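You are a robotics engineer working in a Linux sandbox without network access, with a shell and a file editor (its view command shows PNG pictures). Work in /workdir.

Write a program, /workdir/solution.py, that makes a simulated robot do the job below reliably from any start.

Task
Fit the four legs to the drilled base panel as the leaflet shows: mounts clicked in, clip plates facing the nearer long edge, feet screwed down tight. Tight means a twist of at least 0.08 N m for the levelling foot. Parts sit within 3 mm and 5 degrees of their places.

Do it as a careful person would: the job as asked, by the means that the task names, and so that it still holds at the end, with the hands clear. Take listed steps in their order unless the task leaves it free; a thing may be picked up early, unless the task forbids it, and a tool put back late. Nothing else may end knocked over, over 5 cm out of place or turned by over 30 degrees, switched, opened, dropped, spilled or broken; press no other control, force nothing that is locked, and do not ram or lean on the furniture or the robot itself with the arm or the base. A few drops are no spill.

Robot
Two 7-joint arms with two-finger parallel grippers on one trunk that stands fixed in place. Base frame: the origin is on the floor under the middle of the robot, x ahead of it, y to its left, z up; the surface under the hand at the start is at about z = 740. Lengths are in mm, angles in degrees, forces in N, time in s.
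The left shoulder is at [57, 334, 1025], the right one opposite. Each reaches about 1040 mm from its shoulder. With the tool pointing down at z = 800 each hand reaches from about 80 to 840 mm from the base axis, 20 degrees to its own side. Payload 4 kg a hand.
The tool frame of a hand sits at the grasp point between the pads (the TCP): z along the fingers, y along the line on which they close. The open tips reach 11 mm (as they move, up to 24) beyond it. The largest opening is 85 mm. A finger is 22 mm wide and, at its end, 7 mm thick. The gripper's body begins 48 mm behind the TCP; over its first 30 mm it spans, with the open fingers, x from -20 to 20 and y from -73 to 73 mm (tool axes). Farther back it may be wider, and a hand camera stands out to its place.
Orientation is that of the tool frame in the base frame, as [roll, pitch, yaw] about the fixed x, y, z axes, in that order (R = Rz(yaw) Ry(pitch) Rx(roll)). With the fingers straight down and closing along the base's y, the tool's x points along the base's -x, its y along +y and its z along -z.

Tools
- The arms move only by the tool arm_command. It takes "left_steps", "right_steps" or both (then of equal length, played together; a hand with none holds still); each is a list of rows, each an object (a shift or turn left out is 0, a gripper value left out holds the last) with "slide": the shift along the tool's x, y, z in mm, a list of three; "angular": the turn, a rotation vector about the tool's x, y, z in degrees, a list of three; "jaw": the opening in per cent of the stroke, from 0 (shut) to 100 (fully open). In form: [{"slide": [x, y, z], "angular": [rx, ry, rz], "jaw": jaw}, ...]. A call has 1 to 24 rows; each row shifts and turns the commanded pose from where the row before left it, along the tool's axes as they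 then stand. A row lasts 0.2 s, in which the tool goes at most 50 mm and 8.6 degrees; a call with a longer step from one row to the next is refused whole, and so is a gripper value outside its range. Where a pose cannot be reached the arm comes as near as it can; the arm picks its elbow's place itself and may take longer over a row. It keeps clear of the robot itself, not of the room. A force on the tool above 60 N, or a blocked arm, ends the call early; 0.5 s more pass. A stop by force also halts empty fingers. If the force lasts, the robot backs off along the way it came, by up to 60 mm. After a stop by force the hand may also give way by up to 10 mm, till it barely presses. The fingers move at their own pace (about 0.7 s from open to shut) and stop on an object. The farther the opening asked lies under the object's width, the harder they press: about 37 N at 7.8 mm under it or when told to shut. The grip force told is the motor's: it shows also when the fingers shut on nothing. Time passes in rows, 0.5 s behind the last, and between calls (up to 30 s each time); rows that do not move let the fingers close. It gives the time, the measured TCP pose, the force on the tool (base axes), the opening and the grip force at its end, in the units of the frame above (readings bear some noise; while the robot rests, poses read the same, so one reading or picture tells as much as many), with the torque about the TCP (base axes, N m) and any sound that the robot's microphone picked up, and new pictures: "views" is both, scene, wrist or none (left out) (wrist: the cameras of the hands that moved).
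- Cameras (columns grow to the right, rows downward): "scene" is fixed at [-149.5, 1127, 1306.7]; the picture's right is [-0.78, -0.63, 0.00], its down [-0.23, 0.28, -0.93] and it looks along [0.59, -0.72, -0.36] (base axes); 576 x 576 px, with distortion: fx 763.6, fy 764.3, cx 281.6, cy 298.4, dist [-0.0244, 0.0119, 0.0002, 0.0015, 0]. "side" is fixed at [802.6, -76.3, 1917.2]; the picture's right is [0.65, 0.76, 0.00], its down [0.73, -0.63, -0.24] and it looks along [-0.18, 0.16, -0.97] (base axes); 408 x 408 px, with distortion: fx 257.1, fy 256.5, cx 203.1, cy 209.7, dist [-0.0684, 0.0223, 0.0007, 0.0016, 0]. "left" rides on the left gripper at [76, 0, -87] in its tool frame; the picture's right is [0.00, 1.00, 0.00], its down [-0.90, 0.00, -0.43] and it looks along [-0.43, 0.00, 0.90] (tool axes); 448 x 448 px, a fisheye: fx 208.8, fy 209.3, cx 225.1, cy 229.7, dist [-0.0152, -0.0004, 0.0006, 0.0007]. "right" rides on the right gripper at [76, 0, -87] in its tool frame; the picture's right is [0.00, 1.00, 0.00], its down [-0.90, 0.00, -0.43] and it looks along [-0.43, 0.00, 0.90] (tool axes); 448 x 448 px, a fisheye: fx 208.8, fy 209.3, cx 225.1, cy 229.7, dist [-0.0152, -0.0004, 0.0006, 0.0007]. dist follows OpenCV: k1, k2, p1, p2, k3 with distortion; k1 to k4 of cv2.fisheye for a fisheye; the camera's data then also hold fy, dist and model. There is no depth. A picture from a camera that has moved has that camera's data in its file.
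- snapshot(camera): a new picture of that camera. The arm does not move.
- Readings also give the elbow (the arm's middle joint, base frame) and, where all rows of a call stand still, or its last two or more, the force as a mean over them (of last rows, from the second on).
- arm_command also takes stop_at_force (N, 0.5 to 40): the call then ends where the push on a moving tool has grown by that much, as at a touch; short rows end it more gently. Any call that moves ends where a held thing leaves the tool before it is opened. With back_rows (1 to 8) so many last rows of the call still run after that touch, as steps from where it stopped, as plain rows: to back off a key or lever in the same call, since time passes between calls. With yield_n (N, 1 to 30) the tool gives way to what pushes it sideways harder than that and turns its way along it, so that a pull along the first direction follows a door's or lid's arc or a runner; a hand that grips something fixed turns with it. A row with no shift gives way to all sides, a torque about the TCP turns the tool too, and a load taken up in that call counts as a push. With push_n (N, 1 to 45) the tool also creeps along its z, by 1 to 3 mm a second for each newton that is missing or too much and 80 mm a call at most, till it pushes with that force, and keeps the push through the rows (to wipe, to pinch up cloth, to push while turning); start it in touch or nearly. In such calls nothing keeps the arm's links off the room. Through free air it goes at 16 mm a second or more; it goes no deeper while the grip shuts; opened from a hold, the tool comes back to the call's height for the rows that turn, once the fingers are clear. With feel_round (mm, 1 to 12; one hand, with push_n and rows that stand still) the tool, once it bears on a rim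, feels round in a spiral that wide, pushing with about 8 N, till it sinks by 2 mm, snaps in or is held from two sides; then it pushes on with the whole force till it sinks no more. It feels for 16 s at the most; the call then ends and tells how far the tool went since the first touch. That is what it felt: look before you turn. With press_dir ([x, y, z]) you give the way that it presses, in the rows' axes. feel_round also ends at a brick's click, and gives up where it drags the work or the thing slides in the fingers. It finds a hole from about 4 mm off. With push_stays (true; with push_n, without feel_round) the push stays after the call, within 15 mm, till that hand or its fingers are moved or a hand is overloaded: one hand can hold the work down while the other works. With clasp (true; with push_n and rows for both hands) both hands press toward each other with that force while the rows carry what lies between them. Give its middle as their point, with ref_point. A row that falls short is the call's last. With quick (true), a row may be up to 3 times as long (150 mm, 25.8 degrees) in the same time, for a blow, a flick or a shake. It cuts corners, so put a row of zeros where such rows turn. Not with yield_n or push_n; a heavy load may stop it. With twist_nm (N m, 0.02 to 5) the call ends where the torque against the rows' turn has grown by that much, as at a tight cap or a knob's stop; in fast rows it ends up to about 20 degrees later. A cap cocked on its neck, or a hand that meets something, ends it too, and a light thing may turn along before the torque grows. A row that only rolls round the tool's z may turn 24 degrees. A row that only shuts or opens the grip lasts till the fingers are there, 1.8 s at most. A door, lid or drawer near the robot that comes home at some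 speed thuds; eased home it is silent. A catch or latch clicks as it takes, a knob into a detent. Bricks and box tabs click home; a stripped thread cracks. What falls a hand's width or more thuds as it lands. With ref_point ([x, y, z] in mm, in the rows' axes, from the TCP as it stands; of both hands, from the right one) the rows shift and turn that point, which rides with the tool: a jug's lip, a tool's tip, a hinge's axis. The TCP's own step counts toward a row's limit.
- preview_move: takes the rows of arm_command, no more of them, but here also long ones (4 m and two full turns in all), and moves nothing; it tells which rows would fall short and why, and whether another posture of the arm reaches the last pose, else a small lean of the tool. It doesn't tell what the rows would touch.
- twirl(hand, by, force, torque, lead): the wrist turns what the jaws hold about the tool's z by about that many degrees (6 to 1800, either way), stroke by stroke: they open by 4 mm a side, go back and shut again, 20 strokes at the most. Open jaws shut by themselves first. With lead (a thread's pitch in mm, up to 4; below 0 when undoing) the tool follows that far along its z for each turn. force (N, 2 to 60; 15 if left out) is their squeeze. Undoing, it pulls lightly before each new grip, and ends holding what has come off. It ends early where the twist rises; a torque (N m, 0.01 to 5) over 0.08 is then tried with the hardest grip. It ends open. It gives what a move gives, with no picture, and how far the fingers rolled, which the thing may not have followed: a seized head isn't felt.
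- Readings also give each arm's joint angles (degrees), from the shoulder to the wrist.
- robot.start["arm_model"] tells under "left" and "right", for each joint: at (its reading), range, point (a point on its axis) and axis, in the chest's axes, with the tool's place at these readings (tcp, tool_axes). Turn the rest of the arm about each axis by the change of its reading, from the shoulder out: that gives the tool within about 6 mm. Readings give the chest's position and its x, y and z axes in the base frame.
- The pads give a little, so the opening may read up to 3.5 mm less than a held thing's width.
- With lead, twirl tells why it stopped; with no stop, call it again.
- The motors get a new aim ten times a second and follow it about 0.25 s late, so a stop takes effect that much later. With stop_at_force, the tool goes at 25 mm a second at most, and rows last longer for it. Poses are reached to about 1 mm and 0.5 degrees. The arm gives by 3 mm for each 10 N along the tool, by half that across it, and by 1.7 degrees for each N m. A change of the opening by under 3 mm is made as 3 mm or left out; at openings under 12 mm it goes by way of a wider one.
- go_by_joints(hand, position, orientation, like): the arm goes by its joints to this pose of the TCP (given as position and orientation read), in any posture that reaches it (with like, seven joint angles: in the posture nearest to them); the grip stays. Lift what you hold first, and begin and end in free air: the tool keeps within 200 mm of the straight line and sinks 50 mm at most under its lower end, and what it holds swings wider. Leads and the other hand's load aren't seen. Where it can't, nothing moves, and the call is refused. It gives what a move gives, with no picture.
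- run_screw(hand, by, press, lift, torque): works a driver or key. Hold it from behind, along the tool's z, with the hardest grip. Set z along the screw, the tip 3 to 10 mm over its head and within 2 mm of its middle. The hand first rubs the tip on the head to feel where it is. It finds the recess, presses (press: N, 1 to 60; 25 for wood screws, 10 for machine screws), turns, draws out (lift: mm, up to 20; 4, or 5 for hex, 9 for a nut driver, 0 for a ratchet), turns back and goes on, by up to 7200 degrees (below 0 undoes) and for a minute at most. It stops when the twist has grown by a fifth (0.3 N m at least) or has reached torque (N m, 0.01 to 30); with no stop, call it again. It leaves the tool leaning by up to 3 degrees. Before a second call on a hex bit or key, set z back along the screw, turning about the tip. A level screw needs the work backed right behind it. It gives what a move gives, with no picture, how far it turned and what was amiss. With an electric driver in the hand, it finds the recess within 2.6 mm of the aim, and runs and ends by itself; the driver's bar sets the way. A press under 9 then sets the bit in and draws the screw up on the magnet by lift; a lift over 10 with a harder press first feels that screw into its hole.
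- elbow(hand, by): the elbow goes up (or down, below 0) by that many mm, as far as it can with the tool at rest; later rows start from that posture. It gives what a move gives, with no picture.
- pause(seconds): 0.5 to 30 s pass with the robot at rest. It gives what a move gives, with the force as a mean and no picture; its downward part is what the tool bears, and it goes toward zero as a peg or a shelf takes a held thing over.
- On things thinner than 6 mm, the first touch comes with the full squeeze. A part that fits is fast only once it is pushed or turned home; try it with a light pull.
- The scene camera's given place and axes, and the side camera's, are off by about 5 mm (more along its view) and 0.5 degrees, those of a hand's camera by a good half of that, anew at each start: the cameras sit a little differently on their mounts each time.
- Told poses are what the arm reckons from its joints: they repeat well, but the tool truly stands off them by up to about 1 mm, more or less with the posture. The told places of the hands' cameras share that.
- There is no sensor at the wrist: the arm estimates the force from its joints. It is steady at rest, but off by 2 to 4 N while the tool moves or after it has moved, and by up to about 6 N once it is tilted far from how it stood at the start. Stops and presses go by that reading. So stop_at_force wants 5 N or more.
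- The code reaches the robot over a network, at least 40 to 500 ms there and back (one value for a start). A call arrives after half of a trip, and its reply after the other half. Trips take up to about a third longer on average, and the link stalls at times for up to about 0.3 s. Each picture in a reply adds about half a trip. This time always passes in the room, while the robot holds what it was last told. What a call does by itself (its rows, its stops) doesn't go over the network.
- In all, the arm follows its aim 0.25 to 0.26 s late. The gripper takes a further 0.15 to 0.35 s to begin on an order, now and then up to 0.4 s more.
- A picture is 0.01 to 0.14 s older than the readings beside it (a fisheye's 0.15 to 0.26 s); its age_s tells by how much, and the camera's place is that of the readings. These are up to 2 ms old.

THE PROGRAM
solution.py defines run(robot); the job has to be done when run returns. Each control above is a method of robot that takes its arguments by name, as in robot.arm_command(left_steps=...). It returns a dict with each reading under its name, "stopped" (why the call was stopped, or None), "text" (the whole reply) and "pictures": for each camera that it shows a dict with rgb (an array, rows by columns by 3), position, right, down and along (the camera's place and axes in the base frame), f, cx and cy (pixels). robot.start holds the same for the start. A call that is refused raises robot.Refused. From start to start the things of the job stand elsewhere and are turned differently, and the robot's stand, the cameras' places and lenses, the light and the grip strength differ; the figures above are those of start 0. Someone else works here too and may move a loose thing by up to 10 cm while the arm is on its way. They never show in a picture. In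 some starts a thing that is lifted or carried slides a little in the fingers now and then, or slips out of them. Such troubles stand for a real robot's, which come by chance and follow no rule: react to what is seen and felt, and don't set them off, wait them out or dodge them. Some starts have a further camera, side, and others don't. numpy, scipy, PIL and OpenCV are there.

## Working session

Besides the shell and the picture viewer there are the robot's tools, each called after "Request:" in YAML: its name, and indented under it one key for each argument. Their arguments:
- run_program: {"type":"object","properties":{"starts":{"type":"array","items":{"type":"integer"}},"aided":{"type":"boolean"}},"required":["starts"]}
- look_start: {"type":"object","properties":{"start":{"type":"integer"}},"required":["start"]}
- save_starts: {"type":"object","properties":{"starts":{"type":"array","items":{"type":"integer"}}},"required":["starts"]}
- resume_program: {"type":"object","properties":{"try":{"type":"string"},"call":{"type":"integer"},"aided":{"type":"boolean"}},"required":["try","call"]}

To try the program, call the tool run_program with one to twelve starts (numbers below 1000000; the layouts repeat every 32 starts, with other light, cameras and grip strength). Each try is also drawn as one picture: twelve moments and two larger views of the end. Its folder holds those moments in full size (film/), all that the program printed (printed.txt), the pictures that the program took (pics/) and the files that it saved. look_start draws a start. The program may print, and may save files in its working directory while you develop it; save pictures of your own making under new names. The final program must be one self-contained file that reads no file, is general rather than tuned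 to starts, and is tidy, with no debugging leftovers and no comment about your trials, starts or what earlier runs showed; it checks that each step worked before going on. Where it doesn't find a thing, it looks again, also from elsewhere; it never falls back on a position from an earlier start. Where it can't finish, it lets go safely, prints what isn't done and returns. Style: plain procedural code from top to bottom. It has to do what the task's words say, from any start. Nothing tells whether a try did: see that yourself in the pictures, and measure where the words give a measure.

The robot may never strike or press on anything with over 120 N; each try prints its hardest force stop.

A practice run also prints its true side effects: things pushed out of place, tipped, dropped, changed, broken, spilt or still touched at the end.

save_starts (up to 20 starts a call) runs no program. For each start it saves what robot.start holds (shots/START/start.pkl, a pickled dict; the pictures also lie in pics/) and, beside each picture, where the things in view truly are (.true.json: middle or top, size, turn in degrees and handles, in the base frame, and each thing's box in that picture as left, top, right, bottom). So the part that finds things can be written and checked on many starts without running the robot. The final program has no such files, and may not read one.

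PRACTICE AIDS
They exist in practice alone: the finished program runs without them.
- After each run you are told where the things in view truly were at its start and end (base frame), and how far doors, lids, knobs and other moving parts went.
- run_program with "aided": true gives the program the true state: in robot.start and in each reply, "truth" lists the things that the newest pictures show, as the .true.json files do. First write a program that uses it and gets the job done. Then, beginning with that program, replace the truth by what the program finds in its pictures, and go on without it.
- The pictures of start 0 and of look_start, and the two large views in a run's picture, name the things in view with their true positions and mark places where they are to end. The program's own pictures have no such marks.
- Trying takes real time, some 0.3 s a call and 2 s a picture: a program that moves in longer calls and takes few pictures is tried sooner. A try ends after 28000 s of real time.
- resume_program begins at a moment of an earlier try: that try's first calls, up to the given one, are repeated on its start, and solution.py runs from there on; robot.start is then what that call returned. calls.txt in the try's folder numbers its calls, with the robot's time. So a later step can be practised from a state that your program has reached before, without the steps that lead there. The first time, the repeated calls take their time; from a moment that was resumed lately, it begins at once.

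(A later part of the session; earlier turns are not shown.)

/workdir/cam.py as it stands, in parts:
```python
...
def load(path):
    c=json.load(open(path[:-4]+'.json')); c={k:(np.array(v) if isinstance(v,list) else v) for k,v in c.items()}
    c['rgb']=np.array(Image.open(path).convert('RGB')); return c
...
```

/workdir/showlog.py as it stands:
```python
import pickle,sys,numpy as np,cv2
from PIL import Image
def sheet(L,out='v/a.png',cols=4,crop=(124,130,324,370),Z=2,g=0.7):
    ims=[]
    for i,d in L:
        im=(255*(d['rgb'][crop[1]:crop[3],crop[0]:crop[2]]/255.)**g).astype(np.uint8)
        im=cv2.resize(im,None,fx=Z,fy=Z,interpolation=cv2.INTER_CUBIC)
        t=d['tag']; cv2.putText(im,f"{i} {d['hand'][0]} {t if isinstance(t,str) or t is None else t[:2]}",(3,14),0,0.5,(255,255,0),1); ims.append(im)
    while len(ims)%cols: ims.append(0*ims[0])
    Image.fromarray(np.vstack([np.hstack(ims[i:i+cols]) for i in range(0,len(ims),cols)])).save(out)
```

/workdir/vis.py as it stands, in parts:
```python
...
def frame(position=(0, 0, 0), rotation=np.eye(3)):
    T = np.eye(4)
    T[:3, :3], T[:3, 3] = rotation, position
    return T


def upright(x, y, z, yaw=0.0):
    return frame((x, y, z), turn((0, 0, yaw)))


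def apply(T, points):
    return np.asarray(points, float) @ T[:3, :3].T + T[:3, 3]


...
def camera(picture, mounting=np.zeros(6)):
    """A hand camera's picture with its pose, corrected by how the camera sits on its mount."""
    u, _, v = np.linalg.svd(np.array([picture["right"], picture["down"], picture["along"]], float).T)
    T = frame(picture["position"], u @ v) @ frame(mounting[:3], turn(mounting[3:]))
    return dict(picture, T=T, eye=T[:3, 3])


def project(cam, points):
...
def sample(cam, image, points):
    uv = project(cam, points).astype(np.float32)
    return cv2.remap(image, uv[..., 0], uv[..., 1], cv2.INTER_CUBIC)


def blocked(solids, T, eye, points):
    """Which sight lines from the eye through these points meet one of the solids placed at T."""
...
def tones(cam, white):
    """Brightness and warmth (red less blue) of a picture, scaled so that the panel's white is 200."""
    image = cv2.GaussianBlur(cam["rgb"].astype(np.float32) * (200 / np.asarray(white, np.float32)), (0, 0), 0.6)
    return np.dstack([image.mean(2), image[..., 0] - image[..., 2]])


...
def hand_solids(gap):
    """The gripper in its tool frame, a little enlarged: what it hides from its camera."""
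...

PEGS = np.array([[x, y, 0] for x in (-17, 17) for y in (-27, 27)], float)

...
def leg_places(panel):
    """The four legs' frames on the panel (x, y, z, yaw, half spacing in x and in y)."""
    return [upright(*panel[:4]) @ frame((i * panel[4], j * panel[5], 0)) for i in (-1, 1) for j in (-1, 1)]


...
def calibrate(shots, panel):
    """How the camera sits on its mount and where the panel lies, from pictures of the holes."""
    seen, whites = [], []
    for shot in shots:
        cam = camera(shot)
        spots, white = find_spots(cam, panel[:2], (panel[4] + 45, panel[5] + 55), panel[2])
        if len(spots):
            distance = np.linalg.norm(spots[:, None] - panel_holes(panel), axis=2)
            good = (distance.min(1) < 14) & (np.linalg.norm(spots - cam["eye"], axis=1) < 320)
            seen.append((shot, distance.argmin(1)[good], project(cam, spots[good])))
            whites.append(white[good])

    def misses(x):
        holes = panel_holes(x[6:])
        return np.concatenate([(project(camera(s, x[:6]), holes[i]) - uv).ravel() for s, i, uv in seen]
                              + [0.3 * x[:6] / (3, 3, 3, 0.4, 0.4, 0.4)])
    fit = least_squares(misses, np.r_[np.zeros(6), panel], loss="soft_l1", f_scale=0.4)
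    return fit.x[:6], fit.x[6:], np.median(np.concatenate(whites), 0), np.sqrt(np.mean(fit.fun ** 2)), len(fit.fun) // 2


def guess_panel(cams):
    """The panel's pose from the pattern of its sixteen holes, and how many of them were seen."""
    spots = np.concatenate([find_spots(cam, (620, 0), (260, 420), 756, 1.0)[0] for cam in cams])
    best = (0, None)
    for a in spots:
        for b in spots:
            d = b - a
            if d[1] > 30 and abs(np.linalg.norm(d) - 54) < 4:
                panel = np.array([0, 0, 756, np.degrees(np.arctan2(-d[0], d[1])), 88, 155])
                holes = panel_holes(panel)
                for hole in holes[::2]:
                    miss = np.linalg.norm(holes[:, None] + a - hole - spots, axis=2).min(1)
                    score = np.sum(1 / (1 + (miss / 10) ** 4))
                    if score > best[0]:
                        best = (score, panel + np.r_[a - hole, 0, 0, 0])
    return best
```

Request:
run_program:
  starts: [0,2,12,16,17,18,19,23,27,31]

```text
start 0: the program ran to its end; ended at 61 s after 42 calls; force stops 0; side effects: none; picture: runs/009_start0/film.png
truly, at the start (base frame, mm): leg tube middle [746.0, 508.0, 782.0], turned -77.0 degrees; kickboard clip middle [472.0, 449.0, 748.0], turned -113.0 degrees; leg tube middle [789.0, -480.0, 782.0], turned -68.0 degrees; kickboard clip middle [484.0, -354.0, 748.0], turned -98.0 degrees; leg tube middle [703.0, 283.0, 782.0], turned -8.0 degrees; kickboard clip middle [624.0, 424.0, 748.0], turned 88.0 degrees; leg tube middle [697.0, -253.0, 782.0], turned -13.0 degrees; kickboard clip middle [581.0, -355.0, 748.0], turned 111.0 degrees; leg mount middle [465.0, 292.0, 757.0], turned -177.0 degrees; levelling foot middle [716.0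, 403.0, 755.0], turned 165.0 degrees; leg mount middle [482.0, -257.0, 757.0], turned -60.0 degrees; levelling foot middle [556.0, -448.0, 755.0], turned -114.0 degrees; leg mount middle [577.0, 311.0, 757.0], turned -119.0 degrees; levelling foot middle [866.0, 255.0, 755.0], turned -106.0 degrees; leg mount middle [592.0, -258.0, 757.0], turned 81.0 degrees; levelling foot middle [672.0, -357.0, 755.0], turned -117.0 degrees
truly, at the end (base frame, mm): leg tube middle [746.0, 508.0, 782.0], turned -77.0 degrees; kickboard clip middle [472.0, 449.0, 748.0], turned -113.0 degrees; leg tube middle [789.0, -480.0, 782.0], turned -68.0 degrees; kickboard clip middle [484.0, -354.0, 748.0], turned -98.0 degrees; leg tube middle [703.0, 283.0, 782.0], turned -8.0 degrees; kickboard clip middle [624.0, 424.0, 748.0], turned 88.0 degrees; leg tube middle [697.0, -253.0, 782.0], turned -13.0 degrees; kickboard clip middle [581.0, -355.0, 748.0], turned 111.0 degrees; leg mount middle [465.0, 292.0, 757.0], turned -177.0 degrees; levelling foot middle [716.0, 403.0, 755.0], turned 165.0 degrees; leg mount middle [482.0, -257.0, 757.0], turned -60.0 degrees; levelling foot middle [556.0, -448.0, 755.0], turned -114.0 degrees; leg mount middle [577.0, 311.0, 757.0], turned -119.0 degrees; levelling foot middle [866.0, 255.0, 755.0], turned -106.0 degrees; leg mount middle [592.0, -258.0, 757.0], turned 81.0 degrees; levelling foot middle [672.0, -357.0, 755.0], turned -117.0 degrees
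wall 21:34:11
wall 21:35:26 61.5

start 2: the program ran to its end; ended at 67 s after 42 calls; force stops 0; side effects: none; picture: runs/009_start2/film.png
truly, at the start (base frame, mm): leg tube middle [660.0, 507.0, 782.0], turned 149.0 degrees; kickboard clip middle [456.0, 440.0, 748.0], turned -111.0 degrees; leg tube middle [782.0, -408.0, 782.0], turned 125.0 degrees; kickboard clip middle [472.0, -388.0, 748.0], turned -100.0 degrees; leg tube middle [644.0, 279.0, 782.0], turned 101.0 degrees; kickboard clip middle [576.0, 410.0, 748.0], turned 50.0 degrees; leg tube middle [790.0, -269.0, 782.0], turned 169.0 degrees; kickboard clip middle [573.0, -362.0, 748.0], turned 88.0 degrees; leg mount middle [469.0, 337.0, 757.0], turned 177.0 degrees; levelling foot middle [797.0, 553.0, 755.0], turned -71.0 degrees; leg mount middle [467.0, -262.0, 757.0], turned -39.0 degrees; levelling foot middle [513.0, -473.0, 755.0], turned 150.0 degrees; leg mount middle [577.0, 311.0, 757.0], turned -94.0 degrees; levelling foot middle [710.0, 418.0, 755.0], turned -122.0 degrees; leg mount middle [571.0, -249.0, 757.0], turned -65.0 degrees; levelling foot middle [691.0, -246.0, 755.0], turned 17.0 degrees
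truly, at the end (base frame, mm): leg tube middle [660.0, 507.0, 782.0], turned 149.0 degrees; kickboard clip middle [456.0, 440.0, 748.0], turned -111.0 degrees; leg tube middle [782.0, -408.0, 782.0], turned 125.0 degrees; kickboard clip middle [472.0, -388.0, 748.0], turned -100.0 degrees; leg tube middle [644.0, 279.0, 782.0], turned 101.0 degrees; kickboard clip middle [576.0, 410.0, 748.0], turned 50.0 degrees; leg tube middle [790.0, -269.0, 782.0], turned 169.0 degrees; kickboard clip middle [573.0, -362.0, 748.0], turned 88.0 degrees; leg mount middle [469.0, 337.0, 757.0], turned 177.0 degrees; levelling foot middle [797.0, 553.0, 755.0], turned -71.0 degrees; leg mount middle [467.0, -262.0, 757.0], turned -39.0 degrees; levelling foot middle [513.0, -473.0, 755.0], turned 150.0 degrees; leg mount middle [577.0, 311.0, 757.0], turned -94.0 degrees; levelling foot middle [710.0, 418.0, 755.0], turned -122.0 degrees; leg mount middle [571.0, -249.0, 757.0], turned -65.0 degrees; levelling foot middle [691.0, -246.0, 755.0], turned 17.0 degrees
wall 21:33:51
wall 21:35:02 66.9

start 12: the program ran to its end; ended at 62 s after 42 calls; force stops 0; side effects: none; picture: runs/009_start12/film.png
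truly, at the start (base frame, mm): leg tube middle [575.0, 395.0, 782.0], turned 94.0 degrees; kickboard clip middle [461.0, 403.0, 748.0], turned -115.0 degrees; leg tube middle [578.0, -361.0, 782.0], turned -154.0 degrees; kickboard clip middle [469.0, -376.0, 748.0], turned 76.0 degrees; leg tube middle [624.0, 300.0, 782.0], turned -56.0 degrees; kickboard clip middle [701.0, 387.0, 748.0], turned -60.0 degrees; leg tube middle [690.0, -451.0, 782.0], turned 12.0 degrees; kickboard clip middle [621.0, -262.0, 748.0], turned 34.0 degrees; leg mount middle [516.0, 311.0, 757.0], turned -15.0 degrees; levelling foot middle [511.0, 498.0, 755.0], turned -9.0 degrees; leg mount middle [513.0, -282.0, 757.0], turned -95.0 degrees; levelling foot middle [868.0, -262.0, 755.0], turned -92.0 degrees; leg mount middle [807.0, 380.0, 757.0], turned 97.0 degrees; levelling foot middle [703.0, 518.0, 755.0], turned 150.0 degrees; leg mount middle [826.0, -417.0, 757.0], turned -136.0 degrees; levelling foot middle [763.0, -287.0, 755.0], turned -96.0 degrees
truly, at the end (base frame, mm): leg tube middle [575.0, 395.0, 782.0], turned 94.0 degrees; kickboard clip middle [461.0, 403.0, 748.0], turned -115.0 degrees; leg tube middle [578.0, -361.0, 782.0], turned -154.0 degrees; kickboard clip middle [469.0, -376.0, 748.0], turned 76.0 degrees; leg tube middle [624.0, 300.0, 782.0], turned -56.0 degrees; kickboard clip middle [701.0, 387.0, 748.0], turned -60.0 degrees; leg tube middle [690.0, -451.0, 782.0], turned 12.0 degrees; kickboard clip middle [621.0, -262.0, 748.0], turned 34.0 degrees; leg mount middle [516.0, 311.0, 757.0], turned -15.0 degrees; levelling foot middle [511.0, 498.0, 755.0], turned -9.0 degrees; leg mount middle [513.0, -282.0, 757.0], turned -95.0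 degrees; levelling foot middle [868.0, -262.0, 755.0], turned -92.0 degrees; leg mount middle [807.0, 380.0, 757.0], turned 97.0 degrees; levelling foot middle [703.0, 518.0, 755.0], turned 150.0 degrees; leg mount middle [826.0, -417.0, 757.0], turned -136.0 degrees; levelling foot middle [763.0, -287.0, 755.0], turned -96.0 degrees
wall 21:33:29
wall 21:34:32 61.6

start 16: the program ran to its end; ended at 69 s after 42 calls; force stops 0; side effects: none; picture: runs/009_start16/film.png
truly, at the start (base frame, mm): leg tube middle [635.0, 274.0, 782.0], turned 82.0 degrees; kickboard clip middle [491.0, 339.0, 748.0], turned -72.0 degrees; leg tube middle [738.0, -409.0, 782.0], turned -147.0 degrees; kickboard clip middle [449.0, -412.0, 748.0], turned -79.0 degrees; leg tube middle [640.0, 384.0, 782.0], turned 3.0 degrees; kickboard clip middle [576.0, 359.0, 748.0], turned 81.0 degrees; leg tube middle [605.0, -487.0, 782.0], turned 19.0 degrees; kickboard clip middle [654.0, -318.0, 748.0], turned 53.0 degrees; leg mount middle [489.0, 242.0, 757.0], turned 155.0 degrees; levelling foot middle [709.0, 271.0, 755.0], turned 48.0 degrees; leg mount middle [463.0, -311.0, 757.0], turned 46.0 degrees; levelling foot middle [774.0, -543.0, 755.0], turned 92.0 degrees; leg mount middle [730.0, 476.0, 757.0], turned 85.0 degrees; levelling foot middle [504.0, 465.0, 755.0], turned -121.0 degrees; leg mount middle [563.0, -302.0, 757.0], turned 162.0 degrees; levelling foot middle [878.0, -338.0, 755.0], turned 82.0 degrees
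truly, at the end (base frame, mm): leg tube middle [635.0, 274.0, 782.0], turned 82.0 degrees; kickboard clip middle [491.0, 339.0, 748.0], turned -72.0 degrees; leg tube middle [738.0, -409.0, 782.0], turned -147.0 degrees; kickboard clip middle [449.0, -412.0, 748.0], turned -79.0 degrees; leg tube middle [640.0, 384.0, 782.0], turned 3.0 degrees; kickboard clip middle [576.0, 359.0, 748.0], turned 81.0 degrees; leg tube middle [605.0, -487.0, 782.0], turned 19.0 degrees; kickboard clip middle [654.0, -318.0, 748.0], turned 53.0 degrees; leg mount middle [489.0, 242.0, 757.0], turned 155.0 degrees; levelling foot middle [709.0, 271.0, 755.0], turned 48.0 degrees; leg mount middle [463.0, -311.0, 757.0], turned 46.0 degrees; levelling foot middle [774.0, -543.0, 755.0], turned 92.0 degrees; leg mount middle [730.0, 476.0, 757.0], turned 85.0 degrees; levelling foot middle [504.0, 465.0, 755.0], turned -121.0 degrees; leg mount middle [563.0, -302.0, 757.0], turned 162.0 degrees; levelling foot middle [878.0, -338.0, 755.0], turned 82.0 degrees
wall 21:33:49
wall 21:35:00 68.5

start 17: the program ran to its end; ended at 64 s after 42 calls; force stops 0; side effects: none; picture: runs/009_start17/film.png
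truly, at the start (base frame, mm): leg tube middle [686.0, 321.0, 782.0], turned -65.0 degrees; kickboard clip middle [475.0, 520.0, 748.0], turned -118.0 degrees; leg tube middle [557.0, -218.0, 782.0], turned -180.0 degrees; kickboard clip middle [497.0, -356.0, 748.0], turned -180.0 degrees; leg tube middle [747.0, 463.0, 782.0], turned 29.0 degrees; kickboard clip middle [649.0, 500.0, 748.0], turned -14.0 degrees; leg tube middle [847.0, -136.0, 782.0], turned 160.0 degrees; kickboard clip middle [578.0, -284.0, 748.0], turned 89.0 degrees; leg mount middle [460.0, 346.0, 757.0], turned -68.0 degrees; levelling foot middle [672.0, 420.0, 755.0], turned 96.0 degrees; leg mount middle [459.0, -224.0, 757.0], turned 109.0 degrees; levelling foot middle [765.0, -403.0, 755.0], turned -76.0 degrees; leg mount middle [578.0, 386.0, 757.0], turned -96.0 degrees; levelling foot middle [821.0, 548.0, 755.0], turned -46.0 degrees; leg mount middle [575.0, -379.0, 757.0], turned -175.0 degrees; levelling foot middle [786.0, -237.0, 755.0], turned -161.0 degrees
truly, at the end (base frame, mm): leg tube middle [686.0, 321.0, 782.0], turned -65.0 degrees; kickboard clip middle [475.0, 520.0, 748.0], turned -118.0 degrees; leg tube middle [557.0, -218.0, 782.0], turned -180.0 degrees; kickboard clip middle [497.0, -356.0, 748.0], turned -180.0 degrees; leg tube middle [747.0, 463.0, 782.0], turned 29.0 degrees; kickboard clip middle [649.0, 500.0, 748.0], turned -14.0 degrees; leg tube middle [847.0, -136.0, 782.0], turned 160.0 degrees; kickboard clip middle [578.0, -284.0, 748.0], turned 89.0 degrees; leg mount middle [460.0, 346.0, 757.0], turned -68.0 degrees; levelling foot middle [672.0, 420.0, 755.0], turned 96.0 degrees; leg mount middle [459.0, -224.0, 757.0], turned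 109.0 degrees; levelling foot middle [765.0, -403.0, 755.0], turned -76.0 degrees; leg mount middle [578.0, 386.0, 757.0], turned -96.0 degrees; levelling foot middle [821.0, 548.0, 755.0], turned -46.0 degrees; leg mount middle [575.0, -379.0, 757.0], turned -175.0 degrees; levelling foot middle [786.0, -237.0, 755.0], turned -161.0 degrees
wall 21:33:28
wall 21:34:34 63.9

start 18: the program ran to its end; ended at 85 s after 42 calls; force stops 0; side effects: none; picture: runs/009_start18/film.png
truly, at the start (base frame, mm): leg tube middle [892.0, 363.0, 782.0], turned 95.0 degrees; kickboard clip middle [495.0, 601.0, 748.0], turned -56.0 degrees; leg tube middle [597.0, -150.0, 782.0], turned -4.0 degrees; kickboard clip middle [463.0, -308.0, 748.0], turned -118.0 degrees; leg tube middle [752.0, 438.0, 782.0], turned 110.0 degrees; kickboard clip middle [572.0, 514.0, 748.0], turned 85.0 degrees; leg tube middle [652.0, -176.0, 782.0], turned 105.0 degrees; kickboard clip middle [554.0, -272.0, 748.0], turned -107.0 degrees; leg mount middle [466.0, 458.0, 757.0], turned 121.0 degrees; levelling foot middle [866.0, 466.0, 755.0], turned 140.0 degrees; leg mount middle [480.0, -159.0, 757.0], turned -87.0 degrees; levelling foot middle [747.0, -174.0, 755.0], turned -49.0 degrees; leg mount middle [589.0, 409.0, 757.0], turned -81.0 degrees; levelling foot middle [675.0, 490.0, 755.0], turned 51.0 degrees; leg mount middle [759.0, -325.0, 757.0], turned 56.0 degrees; levelling foot middle [607.0, -377.0, 755.0], turned 47.0 degrees
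truly, at the end (base frame, mm): leg tube middle [892.0, 363.0, 782.0], turned 95.0 degrees; kickboard clip middle [495.0, 601.0, 748.0], turned -56.0 degrees; leg tube middle [597.0, -150.0, 782.0], turned -4.0 degrees; kickboard clip middle [463.0, -308.0, 748.0], turned -118.0 degrees; leg tube middle [752.0, 438.0, 782.0], turned 110.0 degrees; kickboard clip middle [572.0, 514.0, 748.0], turned 85.0 degrees; leg tube middle [652.0, -176.0, 782.0], turned 105.0 degrees; kickboard clip middle [554.0, -272.0, 748.0], turned -107.0 degrees; leg mount middle [466.0, 458.0, 757.0], turned 121.0 degrees; levelling foot middle [866.0, 466.0, 755.0], turned 140.0 degrees; leg mount middle [480.0, -159.0, 757.0], turned -87.0 degrees; levelling foot middle [747.0, -174.0, 755.0], turned -49.0 degrees; leg mount middle [589.0, 409.0, 757.0], turned -81.0 degrees; levelling foot middle [675.0, 490.0, 755.0], turned 51.0 degrees; leg mount middle [759.0, -325.0, 757.0], turned 56.0 degrees; levelling foot middle [607.0, -377.0, 755.0], turned 47.0 degrees
wall 21:33:29
wall 21:34:51 85.0

start 19: the program ran to its end; ended at 67 s after 42 calls; force stops 0; side effects: none; picture: runs/009_start19/film.png
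truly, at the start (base frame, mm): leg tube middle [700.0, 355.0, 782.0], turned -46.0 degrees; kickboard clip middle [519.0, 539.0, 748.0], turned -41.0 degrees; leg tube middle [628.0, -430.0, 782.0], turned 112.0 degrees; kickboard clip middle [523.0, -388.0, 748.0], turned -145.0 degrees; leg tube middle [764.0, 366.0, 782.0], turned -107.0 degrees; kickboard clip middle [653.0, 470.0, 748.0], turned -121.0 degrees; leg tube middle [722.0, -316.0, 782.0], turned 16.0 degrees; kickboard clip middle [644.0, -330.0, 748.0], turned 88.0 degrees; leg mount middle [519.0, 366.0, 757.0], turned 42.0 degrees; levelling foot middle [606.0, 592.0, 755.0], turned -71.0 degrees; leg mount middle [493.0, -215.0, 757.0], turned 114.0 degrees; levelling foot middle [845.0, -169.0, 755.0], turned -85.0 degrees; leg mount middle [627.0, 344.0, 757.0], turned -92.0 degrees; levelling foot middle [791.0, 490.0, 755.0], turned 166.0 degrees; leg mount middle [590.0, -191.0, 757.0], turned 169.0 degrees; levelling foot middle [729.0, -197.0, 755.0], turned -158.0 degrees
truly, at the end (base frame, mm): leg tube middle [700.0, 355.0, 782.0], turned -46.0 degrees; kickboard clip middle [519.0, 539.0, 748.0], turned -41.0 degrees; leg tube middle [628.0, -430.0, 782.0], turned 112.0 degrees; kickboard clip middle [523.0, -388.0, 748.0], turned -145.0 degrees; leg tube middle [764.0, 366.0, 782.0], turned -107.0 degrees; kickboard clip middle [653.0, 470.0, 748.0], turned -121.0 degrees; leg tube middle [722.0, -316.0, 782.0], turned 16.0 degrees; kickboard clip middle [644.0, -330.0, 748.0], turned 88.0 degrees; leg mount middle [519.0, 366.0, 757.0], turned 42.0 degrees; levelling foot middle [606.0, 592.0, 755.0], turned -71.0 degrees; leg mount middle [493.0, -215.0, 757.0], turned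 114.0 degrees; levelling foot middle [845.0, -169.0, 755.0], turned -85.0 degrees; leg mount middle [627.0, 344.0, 757.0], turned -92.0 degrees; levelling foot middle [791.0, 490.0, 755.0], turned 166.0 degrees; leg mount middle [590.0, -191.0, 757.0], turned 169.0 degrees; levelling foot middle [729.0, -197.0, 755.0], turned -158.0 degrees
wall 21:33:51
wall 21:35:05 67.3

start 23: the program ran to its end; ended at 61 s after 42 calls; force stops 0; side effects: none; picture: runs/009_start23/film.png
truly, at the start (base frame, mm): leg tube middle [425.0, 227.0, 782.0], turned -130.0 degrees; kickboard clip middle [469.0, 526.0, 748.0], turned 171.0 degrees; leg tube middle [718.0, -199.0, 782.0], turned 132.0 degrees; kickboard clip middle [463.0, -291.0, 748.0], turned -96.0 degrees; leg tube middle [733.0, 410.0, 782.0], turned -140.0 degrees; kickboard clip middle [657.0, 466.0, 748.0], turned 114.0 degrees; leg tube middle [881.0, -125.0, 782.0], turned -111.0 degrees; kickboard clip middle [591.0, -281.0, 748.0], turned 117.0 degrees; leg mount middle [458.0, 424.0, 757.0], turned -53.0 degrees; levelling foot middle [742.0, 518.0, 755.0], turned 155.0 degrees; leg mount middle [462.0, -174.0, 757.0], turned 127.0 degrees; levelling foot middle [649.0, -408.0, 755.0], turned 175.0 degrees; leg mount middle [597.0, 614.0, 757.0], turned 116.0 degrees; levelling foot middle [555.0, 419.0, 755.0], turned -145.0 degrees; leg mount middle [643.0, -152.0, 757.0], turned -74.0 degrees; levelling foot middle [693.0, -295.0, 755.0], turned -136.0 degrees
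truly, at the end (base frame, mm): leg tube middle [425.0, 227.0, 782.0], turned -130.0 degrees; kickboard clip middle [469.0, 526.0, 748.0], turned 171.0 degrees; leg tube middle [718.0, -199.0, 782.0], turned 132.0 degrees; kickboard clip middle [463.0, -291.0, 748.0], turned -96.0 degrees; leg tube middle [733.0, 410.0, 782.0], turned -140.0 degrees; kickboard clip middle [657.0, 466.0, 748.0], turned 114.0 degrees; leg tube middle [881.0, -125.0, 782.0], turned -111.0 degrees; kickboard clip middle [591.0, -281.0, 748.0], turned 117.0 degrees; leg mount middle [458.0, 424.0, 757.0], turned -53.0 degrees; levelling foot middle [742.0, 518.0, 755.0], turned 155.0 degrees; leg mount middle [462.0, -174.0, 757.0], turned 127.0 degrees; levelling foot middle [649.0, -408.0, 755.0], turned 175.0 degrees; leg mount middle [597.0, 614.0, 757.0], turned 116.0 degrees; levelling foot middle [555.0, 419.0, 755.0], turned -145.0 degrees; leg mount middle [643.0, -152.0, 757.0], turned -74.0 degrees; levelling foot middle [693.0, -295.0, 755.0], turned -136.0 degrees
wall 21:33:50
wall 21:34:59 61.2

start 27: the program ran to its end; ended at 62 s after 42 calls; force stops 0; side effects: none; picture: runs/009_start27/film.png
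truly, at the start (base frame, mm): leg tube middle [733.0, 497.0, 782.0], turned 104.0 degrees; kickboard clip middle [493.0, 359.0, 748.0], turned -37.0 degrees; leg tube middle [547.0, -522.0, 782.0], turned 163.0 degrees; kickboard clip middle [459.0, -400.0, 748.0], turned -59.0 degrees; leg tube middle [699.0, 400.0, 782.0], turned 24.0 degrees; kickboard clip middle [617.0, 307.0, 748.0], turned -93.0 degrees; leg tube middle [754.0, -282.0, 782.0], turned 51.0 degrees; kickboard clip middle [590.0, -402.0, 748.0], turned 46.0 degrees; leg mount middle [491.0, 269.0, 757.0], turned -92.0 degrees; levelling foot middle [512.0, 476.0, 755.0], turned -49.0 degrees; leg mount middle [461.0, -310.0, 757.0], turned -84.0 degrees; levelling foot middle [785.0, -356.0, 755.0], turned -80.0 degrees; leg mount middle [711.0, 250.0, 757.0], turned -27.0 degrees; levelling foot middle [881.0, 380.0, 755.0], turned 89.0 degrees; leg mount middle [621.0, -297.0, 757.0], turned 80.0 degrees; levelling foot middle [665.0, -514.0, 755.0], turned 90.0 degrees
truly, at the end (base frame, mm): leg tube middle [733.0, 497.0, 782.0], turned 104.0 degrees; kickboard clip middle [493.0, 359.0, 748.0], turned -37.0 degrees; leg tube middle [547.0, -522.0, 782.0], turned 163.0 degrees; kickboard clip middle [459.0, -400.0, 748.0], turned -59.0 degrees; leg tube middle [699.0, 400.0, 782.0], turned 24.0 degrees; kickboard clip middle [617.0, 307.0, 748.0], turned -93.0 degrees; leg tube middle [754.0, -282.0, 782.0], turned 51.0 degrees; kickboard clip middle [590.0, -402.0, 748.0], turned 46.0 degrees; leg mount middle [491.0, 269.0, 757.0], turned -92.0 degrees; levelling foot middle [512.0, 476.0, 755.0], turned -49.0 degrees; leg mount middle [461.0, -310.0, 757.0], turned -84.0 degrees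; levelling foot middle [785.0, -356.0, 755.0], turned -80.0 degrees; leg mount middle [711.0, 250.0, 757.0], turned -27.0 degrees; levelling foot middle [881.0, 380.0, 755.0], turned 89.0 degrees; leg mount middle [621.0, -297.0, 757.0], turned 80.0 degrees; levelling foot middle [665.0, -514.0, 755.0], turned 90.0 degrees
wall 21:34:12
wall 21:35:25 61.6

start 31: the program ran to its end; ended at 78 s after 42 calls; force stops 0; side effects: none; picture: runs/009_start31/film.png
truly, at the start (base frame, mm): leg tube middle [724.0, 358.0, 782.0], turned 131.0 degrees; kickboard clip middle [531.0, 317.0, 748.0], turned -17.0 degrees; leg tube middle [921.0, -230.0, 782.0], turned 174.0 degrees; kickboard clip middle [472.0, -383.0, 748.0], turned -135.0 degrees; leg tube middle [660.0, 319.0, 782.0], turned 46.0 degrees; kickboard clip middle [595.0, 407.0, 748.0], turned 129.0 degrees; leg tube middle [766.0, -231.0, 782.0], turned -90.0 degrees; kickboard clip middle [556.0, -386.0, 748.0], turned 52.0 degrees; leg mount middle [454.0, 296.0, 757.0], turned -80.0 degrees; levelling foot middle [482.0, 515.0, 755.0], turned 48.0 degrees; leg mount middle [472.0, -258.0, 757.0], turned -98.0 degrees; levelling foot middle [670.0, -447.0, 755.0], turned 124.0 degrees; leg mount middle [690.0, 488.0, 757.0], turned -168.0 degrees; levelling foot middle [839.0, 401.0, 755.0], turned -141.0 degrees; leg mount middle [585.0, -285.0, 757.0], turned -144.0 degrees; levelling foot middle [706.0, -328.0, 755.0], turned -40.0 degrees
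truly, at the end (base frame, mm): leg tube middle [724.0, 358.0, 782.0], turned 131.0 degrees; kickboard clip middle [531.0, 317.0, 748.0], turned -17.0 degrees; leg tube middle [921.0, -230.0, 782.0], turned 174.0 degrees; kickboard clip middle [472.0, -383.0, 748.0], turned -135.0 degrees; leg tube middle [660.0, 319.0, 782.0], turned 46.0 degrees; kickboard clip middle [595.0, 407.0, 748.0], turned 129.0 degrees; leg tube middle [766.0, -231.0, 782.0], turned -90.0 degrees; kickboard clip middle [556.0, -386.0, 748.0], turned 52.0 degrees; leg mount middle [454.0, 296.0, 757.0], turned -80.0 degrees; levelling foot middle [482.0, 515.0, 755.0], turned 48.0 degrees; leg mount middle [472.0, -258.0, 757.0], turned -98.0 degrees; levelling foot middle [670.0, -447.0, 755.0], turned 124.0 degrees; leg mount middle [690.0, 488.0, 757.0], turned -168.0 degrees; levelling foot middle [839.0, 401.0, 755.0], turned -141.0 degrees; leg mount middle [585.0, -285.0, 757.0], turned -144.0 degrees; levelling foot middle [706.0, -328.0, 755.0], turned -40.0 degrees
wall 21:33:28
wall 21:34:45 78.1
```

```bash
cd /workdir; cat > prep.py <<'E'
import pickle,glob,json,numpy as np
from vis import *
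out={}
for r in sorted(glob.glob('runs/008_*')+glob.glob('runs/009_*')):
    s=int(r.split('start')[1]); d=pickle.load(open(r+'/log.pkl','rb')); cams=[]; ps=[]
    for h in ('left','right'):
        L=[x for x in d['log'] if x['hand']==h]
        m,p,w,rms,n=calibrate([x for x in L if x['tag']=='cal'],d['panel'])
        m2,p2,w2,rms2,n2=calibrate(L,d['panel'])
        print(s,h,m.round(2),p.round(1),w,round(rms,2),n)
        ps.append(p)
        for x in L:
            c=camera(x,m); c['tones']=tones(c,w); cams.append(c)
    th=json.load(open(f'shots/{s}/pics/000_side.true.json'))['things']
    out[s]=dict(cams=cams,panel=np.mean(ps,0),things=th)
pickle.dump(out,open('survey.pkl','wb'))
E
python prep.py
```

```text
1 left [-1.41  1.26 -3.79 -0.44  0.25  0.01] [604.9  70.5 754.6  -0.   88.2 158.8] [164. 167. 156.] 0.13 38
1 right [ 0.16  2.76 -5.77  0.23  0.18  0.13] [6.057e+02 7.410e+01 7.555e+02 1.000e-01 8.800e+01 1.548e+02] [183.5 177.  166.5] 0.11 39
13 left [-3.42  3.52 -2.13 -0.02  0.12  0.2 ] [604.2  91.8 756.1   0.   87.7 189.7] [209.5 205.5 197.5] 0.17 39
13 right [-3.21 -0.69  0.74  0.02 -0.24 -0.16] [6.033e+02 1.238e+02 7.551e+02 1.000e-01 8.810e+01 1.548e+02] [208. 207. 200.] 0.14 34
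5 left [ 3.27  3.5  -6.1   0.09 -0.1  -0.02] [655.8 -26.  755.7  -0.   88.  155. ] [208. 197. 181.] 0.21 39
5 right [ 0.17 -1.84  2.    0.14  0.27  0.05] [655.3 -23.5 756.5   0.   87.8 155.2] [213.5 203.5 185. ] 0.12 39
7 left [ 6.08  1.09  1.61 -0.23 -0.38 -0.29] [ 6.035e+02 -7.640e+01  7.550e+02 -1.000e-01  8.810e+01  1.554e+02] [186. 181. 173.] 0.15 36
7 right [-1.25 -0.65  3.52  0.02  0.13 -0.01] [605.2 -55.3 756.9  -0.   87.8 176.4] [189. 176. 165.] 0.14 38
0 left [ 1.36 -1.03  2.26 -0.03  0.12 -0.08] [ 6.033e+02  1.900e+01  7.562e+02 -1.000e-01  8.800e+01  1.611e+02] [217.5 218.  207.5] 0.1 39
0 right [ 0.55  0.15  0.53  0.05  0.3  -0.07] [604.5  25.5 756.9  -0.   88.  157.1] [211. 205. 188.] 0.1 38
12 left [ 0.88  0.65 -2.29 -0.22 -0.01 -0.15] [605.   32.6 755.3  -0.   88.1 148.9] [184.5  173.75 163.5 ] 0.12 39
12 right [ 1.87 -0.85  0.69  0.06 -0.08 -0.03] [6.033e+02 3.350e+01 7.551e+02 1.000e-01 8.800e+01 1.631e+02] [192.  187.5 175. ] 0.18 37
16 left [-2.95 -0.47 -0.21  0.06 -0.18  0.02] [604.4   2.4 754.6   0.   88.  126.2] [220. 205. 185.] 0.12 36
16 right [-0.41 -0.31 -4.59  0.28  0.35  0.01] [ 6.060e+02 -7.100e+00  7.550e+02  1.000e-01  8.820e+01  1.735e+02] [232.25 223.   209.5 ] 0.13 39
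17 left [-1.88  1.35  3.67 -0.25  0.1  -0.37] [605.8  71.8 756.    0.   88.  159.4] [228.  221.  209.5] 0.11 39
17 right [ 2.34 -0.81  5.78  0.08  0.1  -0.2 ] [604.   72.7 754.5   0.   88.2 151. ] [196.25 196.5  196.  ] 0.26 37
18 left [ 0.61  3.65  3.81 -0.07  0.06  0.01] [605.4 136.8 755.3  -0.   88.  141.4] [201. 197. 192.] 0.12 38
18 right [-0.95 -0.91 -1.84 -0.21  0.13 -0.28] [ 6.061e+02  1.238e+02  7.556e+02 -1.000e-01  8.810e+01  1.544e+02] [242.  234.  218.5] 0.1 37
19 left [-2.35  1.16 -1.01  0.04 -0.19  0.19] [654.6  92.3 756.1   0.   88.  136.5] [223. 215. 207.] 0.12 38
19 right [-0.69 -0.17 -2.61  0.1   0.11 -0.03] [655.9  72.7 755.6   0.   87.9 153.8] [202.   193.25 184.75] 0.23 39
2 left [-2.32  1.49  0.   -0.02 -0.12  0.02] [ 6.056e+02  2.370e+01  7.560e+02 -1.000e-01  8.800e+01  1.562e+02] [219.5 208.5 194. ] 0.12 39
2 right [-0.77  1.44  2.83  0.08 -0.13 -0.06] [605.1  25.4 755.9   0.   88.1 155. ] [241.5 229.  217. ] 0.13 39
23 left [ 0.02 -0.73 -4.2  -0.    0.12  0.08] [604.4 131.1 756.1   0.   87.9 150.2] [192.5  184.75 168.5 ] 0.13 37
23 right [ 0.96  1.7  -0.04 -0.16  0.24  0.17] [6.037e+02 1.241e+02 7.567e+02 1.000e-01 8.800e+01 1.546e+02] [218.5 206.  192. ] 0.11 36
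27 left [-1.92  1.15 -5.57  0.06  0.29 -0.11] [604.  -26.2 755.4  -0.   88.  155.4] [199. 192. 176.] 0.11 38
27 right [-3.21  2.21  0.41 -0.01  0.42  0.04] [605.6 -29.  755.3   0.   88.  152.7] [197.5 192.  175.5] 0.14 39
31 left [ 1.18  4.42  2.71  0.14  0.08 -0.01] [605.2  20.5 755.3  -0.   88.  158.4] [195.  179.  160.5] 0.13 37
31 right [ 0.63 -1.28 -1.42 -0.16  0.19 -0.06] [606.2  27.5 756.4   0.   88.1 157.4] [189. 177. 162.] 0.1 38
```

```bash
cd /workdir; python - <<'E'
s=open('vis.py').read()
s=s.replace('''    """The four legs' frames on the panel (x, y, z, yaw, half spacing in x and in y)."""
    return [upright(*panel[:4]) @ frame((i * panel[4], j * panel[5], 0)) for i in (-1, 1) for j in (-1, 1)]''','''    """The four legs' frames on the panel (x, y, z, yaw)."""
    return [upright(*panel) @ frame((x, y, 0)) for x in (-88, 88) for y in (-155, 155)]''')
s=s.replace("(panel[4] + 45, panel[5] + 55)","(133, 210)")
s=s.replace("+ [0.3 * x[:6] / (3, 3, 3, 0.4, 0.4, 0.4)])","+ [0.25 * np.r_[x[:6], x[8] - PANEL_TOP] / (3, 3, 4, 0.3, 0.3, 0.3, 0.7)])")
s=s.replace("np.degrees(np.arctan2(-d[0], d[1])), 88, 155])","np.degrees(np.arctan2(-d[0], d[1]))])")
s=s.replace("panel = np.array([0, 0, 756,","panel = np.array([0, 0, PANEL_TOP,").replace("(260, 420), 756, 1.0)","(260, 420), PANEL_TOP, 1.0)")
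s=s.replace("np.r_[a - hole, 0, 0, 0]","np.r_[a - hole, 0]")
s=s.replace("PEGS = np.array(","TABLE, PANEL_TOP = 740.0, 756.0\nPEGS = np.array(")
open('vis.py','w').write(s)
p=open('prep.py').read().replace("d['panel']","d['panel'][:4]").replace("        m2,p2,w2,rms2,n2=calibrate(L,d['panel'][:4])\n","").replace("p.round(1),w,","p.round(1).tolist(),")
open('prep.py','w').write(p)
E
python prep.py | head -12
cat > t10.py <<'E'
import pickle,sys,numpy as np,cv2
from vis import *
from PIL import Image
D=pickle.load(open('survey.pkl','rb'))
ims=[]
for s in map(int,sys.argv[1:]):
    d=D[s]; p=d['panel']
    y,x=np.meshgrid(np.arange(700,-700,-3.)+p[1],np.arange(560,-300,-3.)+p[0]); P=np.dstack([x,y,np.full(x.shape,740.)])
    W=[]
    for c in d['cams']:
        t=sample(c,c['tones'],P); uv=project(c,P); ok=np.linalg.norm(uv-(c['cx'],c['cy']),axis=-1)<215
        W.append(np.where(ok,t[...,1]/(t[...,0]+10),-1))
    W=np.sort(W,0)[-2]
    im=cv2.applyColorMap((np.clip(W/1.0,0,1)*255).astype(np.uint8),cv2.COLORMAP_JET)[...,::-1].copy()
    for k in range(-600,601,100): im[::6,int((700-k)/3)]=255
    for k in range(-200,501,100): im[int((560-k)/3),::6]=255
    cv2.putText(im,str(s),(3,15),0,0.6,(255,255,255),2); ims.append(im)
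while len(ims)%3: ims.append(0*im)
Image.fromarray(np.vstack([np.hstack(ims[i:i+3]) for i in range(0,len(ims),3)])).save('v/a.png')
E
python t10.py 0 1 2 5 12 13 16 17 18 19 23 31
```

```text
1 left [-1.41  1.58 -4.33 -0.45  0.25 -0.  ] [604.8, 74.3, 755.5, -0.0] 0.14 38
1 right [ 0.3   2.86 -5.94  0.24  0.14  0.12] [605.7, 74.3, 755.7, 0.1] 0.1 39
13 left [-3.48  3.27 -1.73  0.01  0.14  0.22] [604.2, 126.6, 755.2, 0.0] 0.19 39
13 right [-2.93 -0.58  0.35 -0.   -0.31 -0.15] [603.3, 124.0, 755.6, 0.1] 0.14 34
5 left [ 3.28  3.52 -6.17  0.09 -0.1  -0.02] [655.8, -26.1, 755.7, -0.0] 0.2 39
5 right [ 0.18 -2.09  2.39  0.16  0.26  0.03] [655.3, -23.7, 755.7, 0.0] 0.13 39
7 left [ 6.16  1.31  1.22 -0.25 -0.4  -0.32] [603.5, -76.0, 755.7, -0.0] 0.15 36
7 right [-1.25 -0.92  3.94  0.03  0.13 -0.03] [605.2, -76.7, 756.1, -0.0] 0.15 38
0 left [ 1.38 -1.09  2.35 -0.03  0.11 -0.08] [603.3, 25.1, 756.0, -0.1] 0.1 39
0 right [ 0.55  0.02  0.78  0.06  0.3  -0.08] [604.5, 23.4, 756.5, 0.0] 0.1 38
12 left [ 0.87  0.82 -2.55 -0.22 -0.01 -0.16] [605.0, 26.5, 755.8, -0.0] 0.12 39
12 right [ 1.88 -0.75  0.49  0.06 -0.08 -0.02] [603.3, 25.4, 755.4, 0.1] 0.18 37
```

View /workdir/v/a.png

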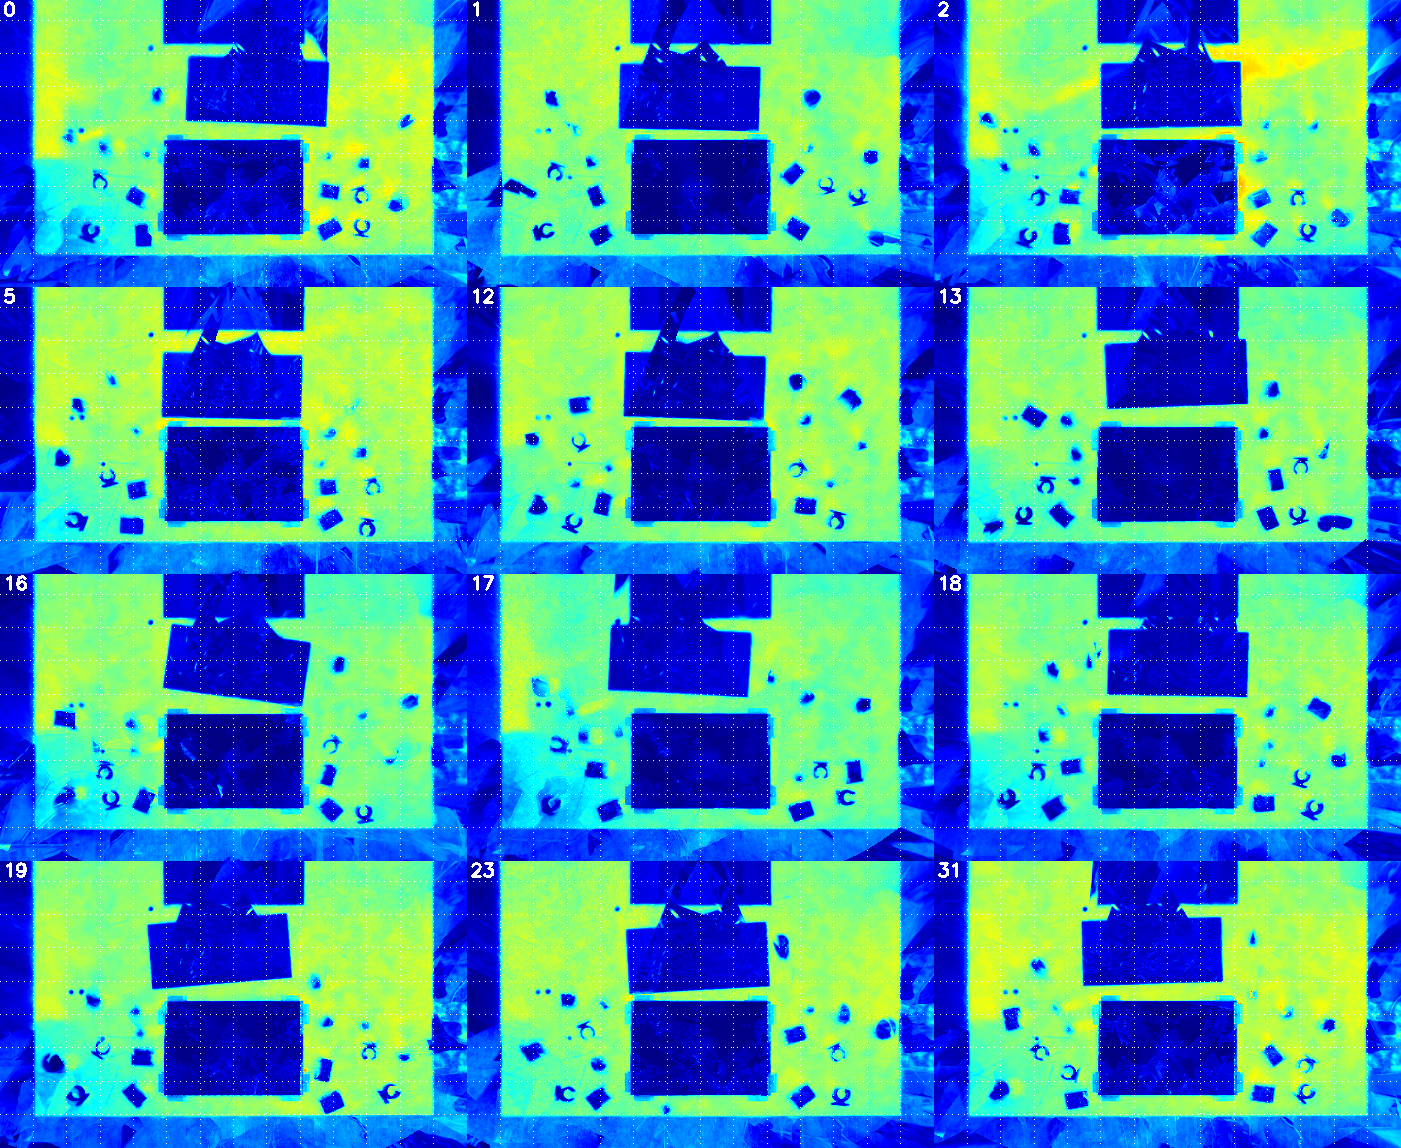

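```bash
cd /workdir; cat > t11.py <<'E'
import pickle,sys,numpy as np,cv2
from vis import *
D=pickle.load(open('survey.pkl','rb'))
def pose(t):
    k=t['name'].split()[-1]; x,y,z=t['centre']; a=t['yaw']
    if k=='clip':
        a-=90; x-=6.7*np.cos(np.radians(a)); y-=6.7*np.sin(np.radians(a))
    return k,upright(x,y,740,a)
if __name__=='__main__':
  for s,d in D.items():
    R={}
    for t in d['things']:
        k,T=pose(t)
        pts={'foot':[('disc',(0,0,30))],'mount':[('plate',(28,0,13)),('plate',(-28,0,13))],'tube':[('tube',(0,0,55))],'clip':[('ring',(0,19.4,12)),('ring',(0,-19.4,12)),('web',(24,0,15))]}[k]
        for c in d['cams']:
            if c['tag']=='cal': continue
            for n,p in pts:
                P=apply(T,[p])
                if np.linalg.norm(P[0,:2]-c['eye'][:2])<190 and not blocked(hand_solids(85),c['tool'],c['eye'],P)[0]:
                    v=sample(c,c['tones'],P[None])[0,0]; R.setdefault(n,[]).append((v[0],v[1]/(v[0]+10)))
    print(s,' '.join(f"{n}: {np.percentile(np.array(v)[:,0],[5,95]).round().astype(int)} {np.percentile(np.array(v)[:,1],[50,95]).round(2)}" for n,v in sorted(R.items())))
E
python t11.py
```

```text
1 disc: [101 127] [-0.03 -0.  ] plate: [24 51] [-0.    0.05] ring: [ 77 122] [0.06 0.13] tube: [ 4 10] [0.01 0.08] web: [113 161] [-0.06 -0.04]
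13 disc: [128 141] [-0.04 -0.03] plate: [26 56] [-0.    0.12] ring: [ 75 139] [0.02 0.11] tube: [ 9 74] [-0.03  0.04] web: [ 99 137] [-0.04 -0.04]
5 disc: [127 144] [-0.02 -0.01] plate: [31 53] [0.03 0.09] ring: [ 77 131] [0.06 0.12] tube: [ 3 73] [0.03 0.19] web: [123 147] [-0.03 -0.01]
7 disc: [117 158] [-0.04 -0.01] plate: [29 63] [-0.    0.08] ring: [ 44 157] [-0.    0.13] tube: [10 76] [0.01 0.16] web: [124 162] [-0.06 -0.03]
0 disc: [126 139] [-0.01  0.  ] plate: [28 55] [0.03 0.1 ] ring: [ 62 132] [0.07 0.12] tube: [ 3 19] [0.1  0.18] web: [114 145] [-0.    0.01]
12 disc: [119 153] [-0.03 -0.02] plate: [28 47] [0.02 0.06] ring: [ 84 141] [-0.    0.11] tube: [ 2 77] [-0.02  0.06] web: [111 143] [-0.03 -0.02]
16 disc: [107 156] [-0.04 -0.03] plate: [17 54] [0.02 0.1 ] ring: [ 86 151] [0.   0.07] tube: [ 8 51] [0.01 0.06] web: [120 165] [-0.04 -0.03]
17 disc: [136 140] [-0.07 -0.05] plate: [24 61] [-0.01  0.03] ring: [ 85 142] [0.03 0.09] tube: [ 1 54] [-0.01  0.06] web: [119 154] [-0.05  0.  ]
18 disc: [123 146] [-0.03 -0.02] plate: [33 63] [-0.01  0.04] ring: [ 91 145] [0.02 0.13] tube: [11 68] [0.01 0.05] web: [141 156] [-0.03 -0.02]
19 disc: [126 137] [-0.04 -0.03] plate: [30 54] [-0.01  0.05] ring: [ 73 132] [0.02 0.1 ] tube: [ 3 84] [0.03 0.14] web: [121 134] [-0.03 -0.02]
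2 disc: [118 162] [-0.01  0.04] plate: [33 55] [0.04 0.1 ] ring: [ 72 135] [0.04 0.1 ] tube: [ 5 65] [0.11 0.23] web: [117 147] [-0.05  0.  ]
23 disc: [117 137] [-0.04 -0.02] plate: [30 49] [0.02 0.06] ring: [ 62 120] [0.05 0.1 ] tube: [ 3 61] [0.04 0.11] web: [124 148] [-0.04 -0.03]
27 disc: [114 136] [-0.01  0.01] plate: [33 52] [0.01 0.09] ring: [ 69 142] [0.04 0.16] tube: [0 4] [0.11 0.16] web: [137 163] [-0.04 -0.03]
31 disc: [116 134] [-0.03 -0.02] plate: [27 44] [0.02 0.07] ring: [ 94 142] [0.02 0.07] tube: [ 3 70] [0.05 0.13] web: [124 142] [-0.04 -0.03]
```

```bash
cd /workdir; python - <<'E'
import pickle,numpy as np,cv2
from PIL import Image
L=pickle.load(open('runs/007_start0/log.pkl','rb'))
from showlog import sheet
S=[(i,d) for i,d in enumerate(L) if d['hand']=='left']
print([(i,d['tag']) for i,d in S])
sheet([S[0],S[5],S[8],S[10]],crop=(74,20,374,320),Z=1.5,g=0.55)
E
```

```text
[(3, 't0'), (5, 't1'), (6, 't2'), (10, 'c0'), (11, 'c1'), (12, 'c2'), (13, 'c3'), (15, 'c4'), (19, 'f0'), (20, 'f1'), (21, 'f2'), (22, 'f2'), (23, 'f2'), (24, 'f2')]
```

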